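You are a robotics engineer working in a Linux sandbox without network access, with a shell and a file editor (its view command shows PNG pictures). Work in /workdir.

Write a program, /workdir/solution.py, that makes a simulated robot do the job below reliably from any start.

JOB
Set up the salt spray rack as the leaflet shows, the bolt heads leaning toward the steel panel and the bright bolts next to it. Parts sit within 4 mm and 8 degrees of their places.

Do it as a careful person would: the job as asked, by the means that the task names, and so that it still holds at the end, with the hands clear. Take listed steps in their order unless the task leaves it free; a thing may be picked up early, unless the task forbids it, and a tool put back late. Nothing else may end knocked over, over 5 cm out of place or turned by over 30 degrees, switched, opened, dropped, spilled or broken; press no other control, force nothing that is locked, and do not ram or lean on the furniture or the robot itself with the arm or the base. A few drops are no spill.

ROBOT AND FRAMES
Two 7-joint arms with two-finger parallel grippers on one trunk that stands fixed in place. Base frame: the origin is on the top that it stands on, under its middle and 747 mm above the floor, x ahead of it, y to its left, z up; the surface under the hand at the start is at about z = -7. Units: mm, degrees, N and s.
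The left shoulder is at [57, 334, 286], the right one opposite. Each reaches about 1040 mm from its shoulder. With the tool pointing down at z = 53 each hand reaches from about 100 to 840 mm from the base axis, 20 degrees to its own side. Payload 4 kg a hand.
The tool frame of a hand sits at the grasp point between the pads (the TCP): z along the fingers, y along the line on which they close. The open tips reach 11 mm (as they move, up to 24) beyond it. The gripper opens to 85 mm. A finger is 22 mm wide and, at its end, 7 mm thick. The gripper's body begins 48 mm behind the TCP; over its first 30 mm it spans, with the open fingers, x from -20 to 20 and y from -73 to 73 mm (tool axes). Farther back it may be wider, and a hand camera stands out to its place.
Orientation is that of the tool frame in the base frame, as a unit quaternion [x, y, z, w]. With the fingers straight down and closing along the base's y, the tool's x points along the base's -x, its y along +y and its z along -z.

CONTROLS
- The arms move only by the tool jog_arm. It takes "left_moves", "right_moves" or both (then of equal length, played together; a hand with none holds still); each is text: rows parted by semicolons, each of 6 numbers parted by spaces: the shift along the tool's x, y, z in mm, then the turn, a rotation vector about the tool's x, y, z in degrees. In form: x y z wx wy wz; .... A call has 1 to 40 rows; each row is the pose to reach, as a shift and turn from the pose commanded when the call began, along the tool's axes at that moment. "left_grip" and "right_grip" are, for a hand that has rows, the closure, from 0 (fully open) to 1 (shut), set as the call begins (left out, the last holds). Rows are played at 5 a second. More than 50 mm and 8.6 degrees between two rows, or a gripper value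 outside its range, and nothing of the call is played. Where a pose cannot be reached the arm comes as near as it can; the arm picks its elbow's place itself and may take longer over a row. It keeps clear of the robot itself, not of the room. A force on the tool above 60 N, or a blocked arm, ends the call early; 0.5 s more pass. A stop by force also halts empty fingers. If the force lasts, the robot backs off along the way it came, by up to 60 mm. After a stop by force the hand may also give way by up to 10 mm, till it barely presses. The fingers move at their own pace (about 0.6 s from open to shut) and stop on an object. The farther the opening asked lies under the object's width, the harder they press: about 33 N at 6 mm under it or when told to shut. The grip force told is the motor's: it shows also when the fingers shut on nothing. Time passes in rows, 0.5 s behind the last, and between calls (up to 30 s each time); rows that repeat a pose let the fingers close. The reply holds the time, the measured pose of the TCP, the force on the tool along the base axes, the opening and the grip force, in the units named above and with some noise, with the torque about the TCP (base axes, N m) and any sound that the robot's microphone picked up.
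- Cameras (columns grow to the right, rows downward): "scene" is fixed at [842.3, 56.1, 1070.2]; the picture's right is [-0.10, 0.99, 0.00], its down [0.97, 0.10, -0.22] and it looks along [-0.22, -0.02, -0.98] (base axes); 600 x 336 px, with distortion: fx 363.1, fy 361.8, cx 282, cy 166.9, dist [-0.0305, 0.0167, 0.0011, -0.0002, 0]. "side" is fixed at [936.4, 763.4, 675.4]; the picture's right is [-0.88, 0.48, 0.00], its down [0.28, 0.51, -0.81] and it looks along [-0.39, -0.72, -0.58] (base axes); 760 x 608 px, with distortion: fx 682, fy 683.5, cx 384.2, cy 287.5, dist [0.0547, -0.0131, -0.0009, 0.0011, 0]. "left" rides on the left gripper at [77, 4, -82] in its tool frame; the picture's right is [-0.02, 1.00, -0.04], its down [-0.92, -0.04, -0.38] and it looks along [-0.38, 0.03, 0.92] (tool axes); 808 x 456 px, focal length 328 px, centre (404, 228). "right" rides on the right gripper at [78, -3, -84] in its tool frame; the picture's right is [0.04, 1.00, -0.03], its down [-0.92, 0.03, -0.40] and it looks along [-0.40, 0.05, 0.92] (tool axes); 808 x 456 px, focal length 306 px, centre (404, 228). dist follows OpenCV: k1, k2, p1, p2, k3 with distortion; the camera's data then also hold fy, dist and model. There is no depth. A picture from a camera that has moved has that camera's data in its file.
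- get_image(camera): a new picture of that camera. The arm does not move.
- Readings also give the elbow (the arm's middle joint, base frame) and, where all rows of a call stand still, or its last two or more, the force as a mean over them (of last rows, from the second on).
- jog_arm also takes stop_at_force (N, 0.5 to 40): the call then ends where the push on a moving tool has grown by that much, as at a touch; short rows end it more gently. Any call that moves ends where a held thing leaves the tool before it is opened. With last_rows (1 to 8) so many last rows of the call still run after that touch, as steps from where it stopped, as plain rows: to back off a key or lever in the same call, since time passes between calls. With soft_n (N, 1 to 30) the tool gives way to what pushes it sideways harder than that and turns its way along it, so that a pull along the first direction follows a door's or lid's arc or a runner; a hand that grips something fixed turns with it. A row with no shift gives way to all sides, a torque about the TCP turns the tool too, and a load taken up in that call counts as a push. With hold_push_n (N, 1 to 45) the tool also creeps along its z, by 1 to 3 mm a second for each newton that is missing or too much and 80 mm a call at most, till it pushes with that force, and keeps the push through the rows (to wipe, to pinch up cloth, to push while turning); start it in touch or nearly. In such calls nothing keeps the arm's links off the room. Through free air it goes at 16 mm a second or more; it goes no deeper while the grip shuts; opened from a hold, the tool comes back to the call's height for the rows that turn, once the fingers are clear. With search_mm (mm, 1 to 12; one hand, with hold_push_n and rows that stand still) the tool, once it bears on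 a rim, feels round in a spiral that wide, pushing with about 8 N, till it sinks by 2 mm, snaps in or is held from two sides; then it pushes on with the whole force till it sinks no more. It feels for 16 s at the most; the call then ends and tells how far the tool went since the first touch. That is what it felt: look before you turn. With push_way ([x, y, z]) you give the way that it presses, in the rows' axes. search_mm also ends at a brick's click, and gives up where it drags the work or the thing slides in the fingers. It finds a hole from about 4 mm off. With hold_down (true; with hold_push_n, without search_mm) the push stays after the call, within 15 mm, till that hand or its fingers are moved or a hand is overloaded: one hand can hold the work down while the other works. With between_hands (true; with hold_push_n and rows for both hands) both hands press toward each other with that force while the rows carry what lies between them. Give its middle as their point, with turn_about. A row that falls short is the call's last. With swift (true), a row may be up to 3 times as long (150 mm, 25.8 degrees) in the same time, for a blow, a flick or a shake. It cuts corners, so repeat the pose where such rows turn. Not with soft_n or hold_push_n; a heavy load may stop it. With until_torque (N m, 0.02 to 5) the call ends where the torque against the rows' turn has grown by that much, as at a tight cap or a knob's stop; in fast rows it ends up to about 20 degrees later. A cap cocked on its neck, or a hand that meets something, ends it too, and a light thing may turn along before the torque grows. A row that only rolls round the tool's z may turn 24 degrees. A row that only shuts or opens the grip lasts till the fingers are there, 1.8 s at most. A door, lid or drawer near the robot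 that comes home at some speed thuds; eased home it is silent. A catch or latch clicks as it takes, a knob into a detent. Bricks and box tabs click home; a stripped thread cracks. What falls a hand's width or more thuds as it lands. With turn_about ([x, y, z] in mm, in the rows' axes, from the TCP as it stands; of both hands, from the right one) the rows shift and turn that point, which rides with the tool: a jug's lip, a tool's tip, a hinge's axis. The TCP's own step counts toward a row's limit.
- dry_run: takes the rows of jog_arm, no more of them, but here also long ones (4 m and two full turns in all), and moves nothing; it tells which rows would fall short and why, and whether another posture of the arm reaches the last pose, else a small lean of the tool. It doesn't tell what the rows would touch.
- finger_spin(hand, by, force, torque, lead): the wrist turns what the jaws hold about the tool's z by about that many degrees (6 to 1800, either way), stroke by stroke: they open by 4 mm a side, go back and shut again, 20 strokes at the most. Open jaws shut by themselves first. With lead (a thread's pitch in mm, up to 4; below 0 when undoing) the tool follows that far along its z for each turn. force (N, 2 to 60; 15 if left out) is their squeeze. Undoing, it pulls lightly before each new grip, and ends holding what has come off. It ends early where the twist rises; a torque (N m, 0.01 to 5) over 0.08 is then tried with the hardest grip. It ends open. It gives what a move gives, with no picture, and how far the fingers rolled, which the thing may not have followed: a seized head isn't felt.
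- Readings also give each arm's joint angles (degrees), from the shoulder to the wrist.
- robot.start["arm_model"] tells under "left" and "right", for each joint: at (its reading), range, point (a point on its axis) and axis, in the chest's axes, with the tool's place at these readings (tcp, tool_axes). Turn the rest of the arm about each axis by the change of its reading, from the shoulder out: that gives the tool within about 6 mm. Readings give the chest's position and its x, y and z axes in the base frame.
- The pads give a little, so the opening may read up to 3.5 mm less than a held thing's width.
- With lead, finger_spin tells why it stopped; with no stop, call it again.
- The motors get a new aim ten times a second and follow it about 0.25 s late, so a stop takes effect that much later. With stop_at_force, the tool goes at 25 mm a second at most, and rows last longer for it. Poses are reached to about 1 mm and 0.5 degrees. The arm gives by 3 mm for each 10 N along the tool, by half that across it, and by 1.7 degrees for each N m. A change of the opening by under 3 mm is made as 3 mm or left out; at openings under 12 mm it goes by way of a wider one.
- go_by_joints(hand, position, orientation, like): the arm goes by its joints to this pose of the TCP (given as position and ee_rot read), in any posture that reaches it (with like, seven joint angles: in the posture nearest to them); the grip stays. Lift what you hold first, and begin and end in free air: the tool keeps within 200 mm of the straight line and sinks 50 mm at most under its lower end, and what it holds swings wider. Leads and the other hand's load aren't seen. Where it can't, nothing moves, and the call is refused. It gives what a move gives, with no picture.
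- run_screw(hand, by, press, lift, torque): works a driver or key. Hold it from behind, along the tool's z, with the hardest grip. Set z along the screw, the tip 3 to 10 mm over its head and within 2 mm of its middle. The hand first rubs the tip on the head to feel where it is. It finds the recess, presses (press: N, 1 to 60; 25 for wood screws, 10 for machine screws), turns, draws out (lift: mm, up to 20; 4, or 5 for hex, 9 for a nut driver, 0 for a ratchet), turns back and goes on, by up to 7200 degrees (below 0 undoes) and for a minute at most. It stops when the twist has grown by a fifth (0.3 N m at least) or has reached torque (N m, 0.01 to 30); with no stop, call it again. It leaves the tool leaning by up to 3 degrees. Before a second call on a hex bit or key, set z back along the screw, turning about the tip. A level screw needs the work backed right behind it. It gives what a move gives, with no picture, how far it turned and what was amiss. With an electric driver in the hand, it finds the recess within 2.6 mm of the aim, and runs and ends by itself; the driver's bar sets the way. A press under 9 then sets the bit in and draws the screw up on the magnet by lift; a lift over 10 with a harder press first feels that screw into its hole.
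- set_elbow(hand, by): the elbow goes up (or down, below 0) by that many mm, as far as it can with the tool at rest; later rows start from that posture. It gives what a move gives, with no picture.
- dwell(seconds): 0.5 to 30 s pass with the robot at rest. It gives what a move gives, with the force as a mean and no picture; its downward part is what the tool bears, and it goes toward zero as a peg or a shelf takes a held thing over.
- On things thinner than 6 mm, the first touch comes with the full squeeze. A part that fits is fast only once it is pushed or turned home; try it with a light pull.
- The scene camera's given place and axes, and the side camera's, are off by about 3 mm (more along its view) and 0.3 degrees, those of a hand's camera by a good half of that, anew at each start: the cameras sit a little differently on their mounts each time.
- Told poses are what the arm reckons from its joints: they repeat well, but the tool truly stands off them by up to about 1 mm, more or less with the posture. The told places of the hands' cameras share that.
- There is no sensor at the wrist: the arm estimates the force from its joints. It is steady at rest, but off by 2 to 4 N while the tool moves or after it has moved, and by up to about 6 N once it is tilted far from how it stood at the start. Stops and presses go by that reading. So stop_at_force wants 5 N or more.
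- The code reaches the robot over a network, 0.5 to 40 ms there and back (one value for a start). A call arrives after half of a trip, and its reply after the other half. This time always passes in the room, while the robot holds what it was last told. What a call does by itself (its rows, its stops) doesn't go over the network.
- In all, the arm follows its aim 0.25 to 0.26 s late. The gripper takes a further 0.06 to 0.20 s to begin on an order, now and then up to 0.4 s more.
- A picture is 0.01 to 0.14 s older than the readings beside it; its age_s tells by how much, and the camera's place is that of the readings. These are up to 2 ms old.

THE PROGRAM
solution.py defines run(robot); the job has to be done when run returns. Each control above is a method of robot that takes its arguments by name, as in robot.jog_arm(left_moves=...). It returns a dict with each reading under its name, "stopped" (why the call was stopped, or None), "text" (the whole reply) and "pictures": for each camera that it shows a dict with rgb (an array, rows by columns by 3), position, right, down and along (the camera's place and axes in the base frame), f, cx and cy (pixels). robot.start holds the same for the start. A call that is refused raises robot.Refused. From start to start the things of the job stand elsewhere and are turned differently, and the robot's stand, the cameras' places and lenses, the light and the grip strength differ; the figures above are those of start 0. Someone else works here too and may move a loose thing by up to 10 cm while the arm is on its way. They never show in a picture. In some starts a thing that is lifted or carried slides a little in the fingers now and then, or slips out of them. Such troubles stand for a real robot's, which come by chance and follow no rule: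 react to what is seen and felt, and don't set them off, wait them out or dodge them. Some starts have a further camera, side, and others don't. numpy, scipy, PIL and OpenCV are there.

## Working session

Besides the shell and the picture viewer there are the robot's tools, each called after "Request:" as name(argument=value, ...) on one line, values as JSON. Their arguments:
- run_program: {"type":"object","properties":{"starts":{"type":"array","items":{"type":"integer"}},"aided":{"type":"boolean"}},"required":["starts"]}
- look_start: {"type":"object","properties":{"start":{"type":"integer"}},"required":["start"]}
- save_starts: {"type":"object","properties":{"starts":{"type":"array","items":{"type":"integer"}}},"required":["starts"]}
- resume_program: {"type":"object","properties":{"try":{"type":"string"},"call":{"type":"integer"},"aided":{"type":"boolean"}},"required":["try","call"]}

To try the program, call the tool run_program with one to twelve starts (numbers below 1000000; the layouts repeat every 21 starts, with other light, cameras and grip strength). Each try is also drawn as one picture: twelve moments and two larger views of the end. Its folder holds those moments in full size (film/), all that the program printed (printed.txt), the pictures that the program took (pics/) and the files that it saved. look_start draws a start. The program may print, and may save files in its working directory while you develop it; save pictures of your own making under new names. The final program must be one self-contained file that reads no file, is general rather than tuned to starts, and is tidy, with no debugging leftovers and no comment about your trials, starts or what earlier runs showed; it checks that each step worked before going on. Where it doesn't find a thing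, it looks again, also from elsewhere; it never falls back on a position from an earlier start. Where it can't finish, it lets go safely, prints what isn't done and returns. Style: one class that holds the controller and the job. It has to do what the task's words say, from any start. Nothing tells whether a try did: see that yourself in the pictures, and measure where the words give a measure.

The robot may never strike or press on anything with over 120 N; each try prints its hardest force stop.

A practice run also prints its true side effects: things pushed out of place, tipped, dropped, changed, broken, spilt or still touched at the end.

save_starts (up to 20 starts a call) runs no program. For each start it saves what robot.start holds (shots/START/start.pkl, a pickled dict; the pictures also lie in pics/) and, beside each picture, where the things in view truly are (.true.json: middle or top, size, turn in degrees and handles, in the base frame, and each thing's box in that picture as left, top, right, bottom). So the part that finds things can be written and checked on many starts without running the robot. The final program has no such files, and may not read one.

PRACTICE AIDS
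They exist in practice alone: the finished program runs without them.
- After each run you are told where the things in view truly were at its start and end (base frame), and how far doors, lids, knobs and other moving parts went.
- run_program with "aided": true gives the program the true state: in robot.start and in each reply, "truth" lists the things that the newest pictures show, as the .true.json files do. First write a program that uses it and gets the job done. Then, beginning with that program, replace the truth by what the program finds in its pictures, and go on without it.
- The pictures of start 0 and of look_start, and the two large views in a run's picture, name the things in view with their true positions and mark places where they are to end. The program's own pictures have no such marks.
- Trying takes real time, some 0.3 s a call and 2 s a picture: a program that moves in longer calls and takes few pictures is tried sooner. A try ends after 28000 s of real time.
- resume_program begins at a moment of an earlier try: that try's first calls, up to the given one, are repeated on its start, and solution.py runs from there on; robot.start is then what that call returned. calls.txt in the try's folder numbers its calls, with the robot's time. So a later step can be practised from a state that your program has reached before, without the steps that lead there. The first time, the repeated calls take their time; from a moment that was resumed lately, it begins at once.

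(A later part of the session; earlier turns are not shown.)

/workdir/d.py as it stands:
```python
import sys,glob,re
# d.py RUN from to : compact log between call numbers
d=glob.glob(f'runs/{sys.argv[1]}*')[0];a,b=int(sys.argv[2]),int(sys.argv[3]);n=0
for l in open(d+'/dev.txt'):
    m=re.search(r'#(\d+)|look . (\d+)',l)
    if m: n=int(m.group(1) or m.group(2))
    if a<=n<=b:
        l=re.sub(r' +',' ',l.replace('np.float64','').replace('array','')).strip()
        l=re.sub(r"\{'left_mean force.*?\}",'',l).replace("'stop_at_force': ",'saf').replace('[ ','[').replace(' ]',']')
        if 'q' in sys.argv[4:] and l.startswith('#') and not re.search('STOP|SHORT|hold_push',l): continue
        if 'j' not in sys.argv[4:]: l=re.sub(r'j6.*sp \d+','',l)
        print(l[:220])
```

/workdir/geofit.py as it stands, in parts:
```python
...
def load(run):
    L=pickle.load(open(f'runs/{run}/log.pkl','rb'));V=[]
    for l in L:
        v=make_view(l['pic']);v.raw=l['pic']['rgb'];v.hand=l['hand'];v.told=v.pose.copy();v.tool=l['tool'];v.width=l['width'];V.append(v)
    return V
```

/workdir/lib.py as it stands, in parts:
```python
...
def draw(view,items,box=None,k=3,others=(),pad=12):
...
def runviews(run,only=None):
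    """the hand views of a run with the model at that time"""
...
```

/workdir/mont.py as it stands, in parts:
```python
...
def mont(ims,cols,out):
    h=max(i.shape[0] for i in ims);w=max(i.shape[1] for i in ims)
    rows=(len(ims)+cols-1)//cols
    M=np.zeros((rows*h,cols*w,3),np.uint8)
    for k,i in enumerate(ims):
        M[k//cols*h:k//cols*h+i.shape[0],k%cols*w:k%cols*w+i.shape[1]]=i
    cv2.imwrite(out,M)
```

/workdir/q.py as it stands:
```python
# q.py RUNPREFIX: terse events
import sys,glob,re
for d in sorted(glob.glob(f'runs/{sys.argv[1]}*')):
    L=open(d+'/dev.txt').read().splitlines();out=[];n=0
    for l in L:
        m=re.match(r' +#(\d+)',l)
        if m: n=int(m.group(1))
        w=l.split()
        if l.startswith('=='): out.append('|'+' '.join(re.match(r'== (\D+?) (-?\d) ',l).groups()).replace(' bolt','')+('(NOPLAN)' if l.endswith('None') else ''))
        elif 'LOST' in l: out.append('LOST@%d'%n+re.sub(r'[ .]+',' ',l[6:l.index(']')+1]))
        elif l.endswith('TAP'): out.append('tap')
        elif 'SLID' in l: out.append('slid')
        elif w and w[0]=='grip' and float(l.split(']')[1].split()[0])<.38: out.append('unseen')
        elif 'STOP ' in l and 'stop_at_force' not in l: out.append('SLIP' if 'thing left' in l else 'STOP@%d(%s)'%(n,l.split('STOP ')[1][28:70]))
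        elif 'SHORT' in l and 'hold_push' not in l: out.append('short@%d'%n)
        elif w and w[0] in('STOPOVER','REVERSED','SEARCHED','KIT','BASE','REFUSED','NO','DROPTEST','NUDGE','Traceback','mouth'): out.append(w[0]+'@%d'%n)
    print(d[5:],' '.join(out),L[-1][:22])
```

```bash
cd /workdir; sed -i "s/'STOPOVER',/'STOPOVER','REVERSED',/" q.py; python3 q.py 027 | cut -c1-700; python3 d.py 027_start87 22 112 | cut -c1-150 | grep -v "^#.*F \[.*w [0-9.]* *$"
```

```text
027_start120 |plate 1 |plate -1 |bar -1 |bar 1 |black 1 |black 0 |black -1 |bright 1 |bright 0 |bright -1 |panel 0 |tube 1 |tube -1 |funnel 1 BASE@284 KIT@287 |funnel -1 short@292 BASE@294 KIT@294 calls 318 real 694.954
027_start124 |plate 1 |plate -1 |bar -1 |bar 1 |black 1 slid |black 0 |black -1 |bright 1 slid |bright 0 |bright -1 |panel 0 tap |tube 1 |tube -1 |funnel 1 slid |funnel -1 calls 341 real 717.471
027_start200 |plate 1 |plate -1 BASE@58 |bar -1 BASE@63 |bar 1 REVERSED@84 |bar 1 slid |black 1 |black 0 |black -1 |bright 1 slid slid |bright 0 |bright -1 slid slid |panel 0 slid slid |tube 1 |tube -1 |funnel 1 |funnel -1 calls 350 real 721.337
027_start85 |plate 1 |plate -1 |bar -1 |bar 1 |black 1 |black 0 slid |black -1 |bright 1 |bright 0 |bright -1 |panel 0 |tube 1 |tube -1 |funnel 1 |funnel -1 calls 330 real 762.599
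027_start87 |plate 1 |plate -1 |bar -1 LOST@65 bar [146 117 15 ] |bar -1 slid STOP@109(: it sank and bears again, or is held from) SEARCHED@109 slid SEARCHED@119 short@120 slid |bar -1 KIT@163 slid STOP@176(: it sank and bears again, or is held from) SEARCHED@176 slid |bar -1 slid slid SEARCHED@236 short@237 slid slid slid slid slid STOP@255(: it sank and bears again, or is held from) SEARCHED@255 slid |bar -1 KIT@278 slid |bar -1 slid STOP@369(: it sank and bears again, or is held from) SEARCHED@369 slid slid |bar -1 slid slid slid SEARCHED@421 KIT@423 BASE@423 KIT@423 SEARCHED@431 short@432 BASE@433 SEARCHED@441 short@442 slid NO@448 BASE@456 |bar -1 KIT@462 slid KIT@471 slid slid STOP@491
027_start91 |plate 1 |plate -1 |bar -1 |bar 1 |black 1 |black 0 slid |black -1 slid |bright 1 |bright 0 |bright -1 |panel 0 |tube 1 |tube -1 |funnel 1 |funnel -1 calls 319 real 708.282
look r 23 [0.1 -2.2 0.3] [157] [220.]
look r 25 [0.5 -1.5 0.8] [206] [401.]
kit [454.44 87.27 2.63 0.05 0.08 1.66] 0.955 0.762
cand leaflet [-258. -34. 129.] tilt 0 0.783 433.0 0 0.665 True
cand plate [-5. 205. 45.] tilt 0 0.788 1058.0 0 0.765 True
cand plate [-5. -205. 45.] tilt 0 0.716 968.0 0 0.695 True
cand panel [92. 195. 41.] tilt 22 0.815 233.0 0 0.49 True
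cand panel [92. 195. 41.] tilt 22 0.809 236.0 24 0.488 True
cand panel [279. 348. 14.] tilt 89 0.431 482.0 24 0.414 True
cand panel [279. 275. 15.] tilt 89 0.45 522.0 24 0.433 True
cand funnel [-1. 436. 44.] tilt 0 0.794 1045.0 0 0.778 True
cand funnel [-49. -326. 51.] tilt 0 0.851 949.0 0 0.829 True
cand bar [146. 117. 15.] tilt 6 0.849 1286.0 0 0.832 True
cand bar [171. -108. 16.] tilt 1 0.834 1467.0 0 0.816 True
cand tube [72. -263. 48.] tilt 0 0.742 573.0 0 0.64 True
cand tube [-68. 380. 47.] tilt 0 0.66 669.0 0 0.625 True
cand black bolt [139. 265. 27.] tilt 1 0.729 231.0 0 0.667 True
cand black bolt [139. -306. 27.] tilt 2 0.665 198.0 0 0.605 True
cand black bolt [221. 295. 17.] tilt 0 0.784 462.0 0 0.752 True
cand bright bolt [161. 311. 25.] tilt 1 0.629 348.0 0 0.595 True
cand bright bolt [117. -347. 25.] tilt 1 0.627 311.0 0 0.579 True
cand bright bolt [107. -249. 25.] tilt 2 0.551 309.0 0 0.515 True
missing {}
== plate 1 25 ('left', 'costs', ([0. , 0.03, 0.]), 'short', 0, 'lean', [0, 0])
look l 28 [0.7 -0.5 0.1] [490] [548.]
follow plate [-0.19 0.11 -0.12 0. -0.01 0.01] 0.82 [187] [223.] 1
look l 30 [0.9 -0.3 -0.1] [467] [520.]
follow plate [0.03 0.04 -0.16 -0.03 0.01 -0.04] 0.789 [187 146] [222. 195.] 1
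#32 l n7 d [0.1 -0.1 25.] miss [-0. -0.4 0. 0.1 -0.2 -0.2] F [-0.2, 2.4, 0.9] w 23.2  {saf10.0}
gripped 11.458 11.6
look l 36 [1.2 -0.4 -0.3] [522] [631.]
grip [-0.19 0.09 -0.03 -0.78 -0.07 0.19] 0.834 [182.]
#37 l n3 d [0.2 -0. 17.9] miss [-0.1 0.1 -0.4 -0.1 -0. 0.2] F [1.3, 1.7, 0.4] w 11.6  {saf12.0}
look l 38 [1.2 -0.5 -0.4] [449] [526.]
grip [-0.11 0.11 -0.03 -0.57 -0.04 0.13] 0.834 [182.]
#40 l n11 d [-0. 0.1 18.4] miss [-0.2 -0.1 -0.2 -0.1 0.1 -0.1] F [0.0, 0.0, -1.7] w 11.6  {saf8.0}
down 0.211 entry 13.368 short 0.0
look l 41 [1.3 -0.4 -0.5] [368] [439.]
grip [-0.13 0.04 -0.01 -0.35 -0.1 0.1] 0.804 [148.]
placed 0.091 0.4
look l 44 [1.2 -0.3 -0.4] [636] [739.]
follow plate [0.09 0.24 -0.21 0.01 -0.36 -0.09] 0.851 [171] [196.] 1
SEATED ('plate', 1) [-0.17 0.23 -0.21] 0.4 44
== plate -1 44 ('left', 'costs', ([0., 0., 0.]), 'short', 0, 'lean', [0, 0])
look l 46 [1.6 -0.3 -0.2] [503] [611.]
follow plate [-0.2 -0.04 -0.06 -0.03 -0.03 0.15] 0.81 [179] [216.] 1
look l 48 [1.5 -0.3 -0.4] [413] [456.]
follow plate [-0.04 -0.08 -0.21 -0.1 0.01 -0.12] 0.81 [174 150] [216. 179.] 1
#50 l n7 d [-0. -0.1 25.] miss [0.6 -0. -0.2 -0.2 -0.2 -0.2] F [1.0, 0.3, 1.3] w 24.1  {saf10.0}
gripped 11.458 11.6
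look l 54 [1.4 -0. -0.3] [432] [491.]
grip [0.19 0.06 0.16 -0.55 -0.33 0.07] 0.757 [180.]
#55 l n3 d [-0.2 0.4 18.1] miss [-0.1 -0.6 -0. -0.1 0. 0.2] F [0.2, 0.1, -0.7] w 11.6  {saf12.0}
look l 56 [1.3 -0.1 -0.4] [376] [432.]
grip [0.22 0.09 0.05 -0.56 -0.03 0.12] 0.84 [182.]
#58 l n11 d [-0. 0.2 18.4] miss [-0.1 -0.2 -0.2 -0.3 0. 0.2] F [0.6, -0.4, -1.1] w 11.6  {saf8.0}
down 0.165 entry 13.368 short 0.0
look l 59 [1.4 -0.1 -0.4] [340] [390.]
grip [0.12 0.06 0.04 -0.28 -0.11 0.05] 0.739 [148.]
placed 0.192 0.485
look l 62 [1.4 -0. -0.2] [523] [602.]
follow plate [0.47 0.47 0.08 0.29 -0.43 -0.4] 0.851 [172] [197.] 1
SEATED ('plate', -1) [0.16 0.25 0.08] 0.5 62
== bar -1 62 ('left', 'costs', ([0.64, 0.29, 0.]), 'short', 0, 'lean', [6, 0])
look l 64 [1. 0.6 0.1] [181] [215.]
follow bar [0.01 0.03 0.2 0.16 -0.78 0.04] 0.883 [189] [209.] 1
look l 66 [1. 0.8 -0.1] [149] [181.]
follow bar [0.1 0.05 0.37 0.1 -0.03 -0.01] 0.441 [187 21] [210. 257.] 1
LOST bar [146. 117. 15.] None 66
look l 69 [1.3 0.8 -0.] [645] [813.]
look l 71 [1.5 -0.9 -0.2] [695] [824.]
cand bar [142. 147. 12.] tilt 8 0.797 997.0 0 0.779 True
missing {}
look l 75 [1.4 -0.4 -0.3] [529] [621.]
look l 77 [0.9 -0.1 -0.1] [734] [899.]
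confirm bar 0.545 0.854 [270. 260.] 0.823 tilt 6.893
missing {}
== bar -1 77 ('left', 'costs', ([0.16, 0.42, 0.03]), 'short', 0, 'lean', [4, 10])
look l 80 [-0.5 -0.2 0.3] [267] [319.]
follow bar [0.57 -0.52 0.51 0.04 0.24 -0.02] 0.917 [166] [176.] 1
look l 82 [0.5 -0.7 -0.6] [186] [218.]
follow bar [-0.48 0.6 -0.99 -0.16 0.52 0.04] 0.837 [145 235] [176. 273.] 1
#84 l n7 d [0.1 -0. 25.1] miss [-0.8 0.2 0.2 -0.1 -0. -0.1] F [1.1, -0.3, -1.1] w 44.7  {saf10.0}
gripped 32.464 32.5
look l 89 [0.2 0.9 -0.3] [143] [185.]
grip [-0.14 0.15 0.18 1.04 0.36 0.33] 0.845 [195.]
#90 l n3 d [0.7 3.2 18.1] miss [-0.6 -0.2 0.3 -0.1 -0. -0.1] F [1.2, 1.6, -2.0] w 32.5  {saf12.0}
look l 91 [0. 1. -0.9] [107] [147.]
grip [-0.13 0.12 0.15 0.65 0.26 0.21] 0.865 [195.]
#93 l n12 d [0.1 3.4 20.] miss [-0.8 -1.6 -10. 0.2 -0. -0.] F [0.6, 1.9, -0.2] w 31.9  {saf8.0} STOP stopped in row 9 (left hand): the force on the to
down 10.092 entry 15.277 short 0.0
#95 l n2 d [0.2 -0.8 -5.4] miss [-0.1 0.1 0.6 0. -0.2 0.2] F [0.4, 0.9, -6.3] w 30.7  {saf12.0}
look l 97 [0.2 0.9 -0.4] [147] [188.]
look r 98 [0.3 -0. -0.5] [493] [586.]
grip [0.49 0.27 -0.62 -11.65 -15.06 -0.88] 0.79 [143. 224.] SLID
look l 102 [0.5 0.6 -0.4] [140] [163.]
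look r 103 [0.5 -0.1 -0.7] [423] [513.]
grip [-0.07 -0.05 0.22 0.19 -0.01 0.02] 0.849 [143. 164.]
#104 l n3 d [-4.2 6.4 16.2] miss [0.1 -0.3 -0.2 -0. 0.2 -0.2] F [1.3, 0.1, -2.1] w 30.7  {saf12.0}
look l 105 [0.3 1. -0.4] [132] [141.]
look r 106 [0.4 -0.3 -0.6] [389] [466.]
grip [-0.07 0.03 0.09 0.03 -0.04 -0.06] 0.792 [143. 160.]
#108 l n12 d [-5. 7.3 18.2] miss [1.5 -3.5 -9.8 0.1 0.2 -0.8] F [1.2, 0.4, -2.0] w 30.7  {saf8.0} STOP stopped in row 10 (left hand): the force on the
down 10.483 entry 15.277 short 0.0
#109 l n2 d [0. -0. -0.] miss [-1.3 -1.2 5.6 -0.7 -0.5 -0.9] F [0.8, 0.6, -1.8] w 30.4  {'hold_push_n': 10, 'search_mm': 3} STOP stopped in row 2 (lef
SEARCHED 5.478
#111 l n2 d [3.5 -0.8 -9.7] miss [0.3 -0.1 -0.2 0. -0.2 0.2] F [-0.9, 0.7, -3.4] w 30.4  {saf12.0}
look l 112 [0.6 0.8 -0.2] [147] [162.]
```

```bash
cd /workdir && python3 - <<'E'
from lib import *
ims=[]
for v in runviews('027_start87',[62,91,97,98,105,106]):
    items=[(v.kinds[n].shape,p) for n,p,s in v.parts if n=='plate']+([(v.kinds[v.load[0]].shape,v.load[1])] if v.load else [])
    im=draw(v,items,None,640,pad=20); cv2.putText(im,str(v.number),(8,30),0,1,(0,255,255),2); ims.append(im)
mont(ims,3,'v/a.png')
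E
python3 d.py 027_start87 84 96 | cut -c1-200 | grep "^#"; python3 d.py 027_start87 112 160 | cut -c1-130 | grep -v "^look" | grep -v "^#.*F \[.*w [0-9.]* *$"
```

```text
#84 l n7 d [0.1 -0. 25.1] miss [-0.8 0.2 0.2 -0.1 -0. -0.1] F [1.1, -0.3, -1.1] w 44.7  {saf10.0}
#85 l n3 d [0. 0. -0.] miss [-0.8 0.2 0. -0.1 -0. -0.1] F [0.8, -0.3, -1.1] w 32.5  
#86 l n9 d [-0. -4.9 -27.6] miss [0.1 0.1 0.1 -0.1 -0. -0.] F [1.9, -0.8, -4.2] w 32.5 
#87 l n20 d [81.9 133.4 -99.] miss [0. -0.2 -0.1 0.2 0. 0.3] F [2.8, 1.1, -2.2] w 32.5 
#88 l n9 d [-63.6 -8.8 16.6] miss [-0.2 0.1 0.2 -0. -0. 0.3] F [-1.1, 1.5, -2.0] w 32.5 
#90 l n3 d [0.7 3.2 18.1] miss [-0.6 -0.2 0.3 -0.1 -0. -0.1] F [1.2, 1.6, -2.0] w 32.5  {saf12.0}
#92 l n2 d [-0.1 0.4 1.4] miss [-0.3 -0.3 0.1 0.1 0.1 -0.] F [0.9, 2.0, -1.2] w 32.5 
#93 l n12 d [0.1 3.4 20.] miss [-0.8 -1.6 -10. 0.2 -0. -0.] F [0.6, 1.9, -0.2] w 31.9  {saf8.0} STOP stopped in row 9 (left hand): the force on the tool changed by as much as was asked; the commanded 
#94 l n6 d [-0.1 -4.2 -24.6] miss [0.9 -0.3 0.6 -0.3 -0.2 0.2] F [2.6, 0.6, -4.9] w 30.7 
#95 l n2 d [0.2 -0.8 -5.4] miss [-0.1 0.1 0.6 0. -0.2 0.2] F [0.4, 0.9, -6.3] w 30.7  {saf12.0}
#96 r n15 d [420.7 -65.7 103.1] miss [0.2 -0.7 -0.5 -0. -0.2 0.1] F [-2.1, -2.8, -3.2] w 85.3  
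grip [-0.15 -0.03 0.06 0.37 2.7 -0.82] 0.848 [145. 166.] SLID
#114 l n3 d [-3.2 6.1 16.4] miss [0.2 -0.2 0. -0.3 -0.3 -0.1] F [0.7, 1.6, -1.6] w 30.4  {saf12.0}
grip [-0.08 0.1 0.06 -0.1 0.13 -0.08] 0.809 [146. 169.]
#118 l n12 d [-4. 7.3 18.5] miss [2. -3. -10.7 0.1 0.3 -0.5] F [1.2, 0.9, -0.5] w 30.7  {saf8.0} STOP stopped in row 9 (left hand)
down 11.25 entry 15.277 short 0.0
#119 l n2 d [-0. -0. -0.] miss [-0.5 -0.2 0.3 -0.6 -0.4 0.5] F [3.7, 1.3, 3.6] w 30.7  {'hold_push_n': 10, 'search_mm': 4} 
SEARCHED 10.87
#120 l n6 d [4.8 -8.8 -22.9] miss [-0.5 0.4 5.2 0.5 0.2 0.1] F [1.2, -0.2, -4.9] w 30.7  SHORT
#121 l n2 d [1.9 -2.7 -8.8] miss [-0.1 -0.4 -0.2 0.1 0.1 0.1] F [1.1, 0.5, -5.0] w 30.7  {saf12.0}
grip [-0.4 -0.07 0.1 0.06 5.91 -0.6] 0.827 [154. 165.] SLID
#124 l n2 d [2.3 -0.1 -0.2] miss [-0.7 -0.6 -0.2 -0.1 -0.1 -0.1] F [1.6, 0.5, -3.6] w 30.7  {saf12.0}
grip [0.05 0.03 -0.09 -0.1 0.01 -0.02] 0.81 [155. 177.]
#127 l n3 d [-1.6 6.5 16.7] miss [-0.6 0.2 -0.4 -0.1 -0.1 -0.1] F [0.5, 1.7, 0.3] w 30.7  {saf12.0}
grip [-0.05 0.17 0.07 -0.88 0.13 -0.14] 0.751 [154. 175.]
#131 l n12 d [-1.7 7.4 18.9] miss [0.8 -7. -19.1 -0.1 -0.4 0.] F [2.2, 1.3, -0.3] w 30.7  {saf8.0} STOP stopped in row 4 (left han
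down 20.276 entry 15.277 short 0.0
grip [-0.04 -0.21 0.1 0.46 0.11 0.47] 0.894 [155.]
#137 l n3 d [0.1 7.6 16.6] miss [-0.2 0.2 -0.7 0.1 0.1 0.1] F [2.0, 0.2, -1.0] w 30.7  {saf12.0}
grip [-0.01 -0.16 0.04 0.49 0.12 0.37] 0.919 [155.]
#140 l n11 d [-1.7 6.6 17.1] miss [-0.2 -0.2 -0.2 -0. -0.4 0.2] F [1.3, 0.4, -2.2] w 30.7  {saf8.0}
down 6.842 entry 20 short 6.635
grip [-0.02 -0.13 0.04 0.51 0.08 0.29] 0.925 [155.]
placed 6.559 0.925
follow bar [1.11 -0.97 -0.15 -0.03 -0.02 -0.95] 0.82 [187] [223.] 1
== bar -1 144 ('left', 'costs', ([0.16, 0.3 , 0.03]), 'short', 0, 'lean', [11, 10])
REPOSE left 38.666 [-0.23 -0.04 -0.42 -0.03 -0.29 0.13] [-24.3, 36.8, -18.4, 101.2, 9.0, 47.7, 136.8] 5.536
kit? [1.6 0.55 0.82 -0.03 -0.03 -0.09] 0.919 0.887
follow bar [-0.57 -0.04 0.44 0.14 0.53 -0.02] 0.917 [166] [176.] 1
follow bar [0.24 -0.14 -0.05 -0.57 0.96 -0.06] 0.868 [155 239] [176. 273.] 1
#151 l n6 d [-0. -0.1 25.] miss [0.1 0.1 0.3 -0.1 0.1 0.2] F [-1.3, 1.7, 0.4] w 44.1  {saf10.0}
gripped 32.464 31.9
grip [0.2 0.1 0.59 0.75 0.36 0.28] 0.778 [198.]
#157 l n3 d [-0.1 3.4 18.5] miss [0.3 0. 0.3 0.1 -0.1 0.3] F [0.3, 1.7, -2.1] w 31.9  {saf12.0}
grip [0.09 0.1 0.46 0.15 0.19 0.17] 0.762 [167.]
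#160 l n12 d [0.1 3.3 20.] miss [-0.2 -1.4 -10.6 0.1 -0.1 0.2] F [2.1, 1.3, -1.1] w 31.9  {saf8.0} STOP stopped in row 9 (left han
down 10.656 entry 15.277 short 0.0
```

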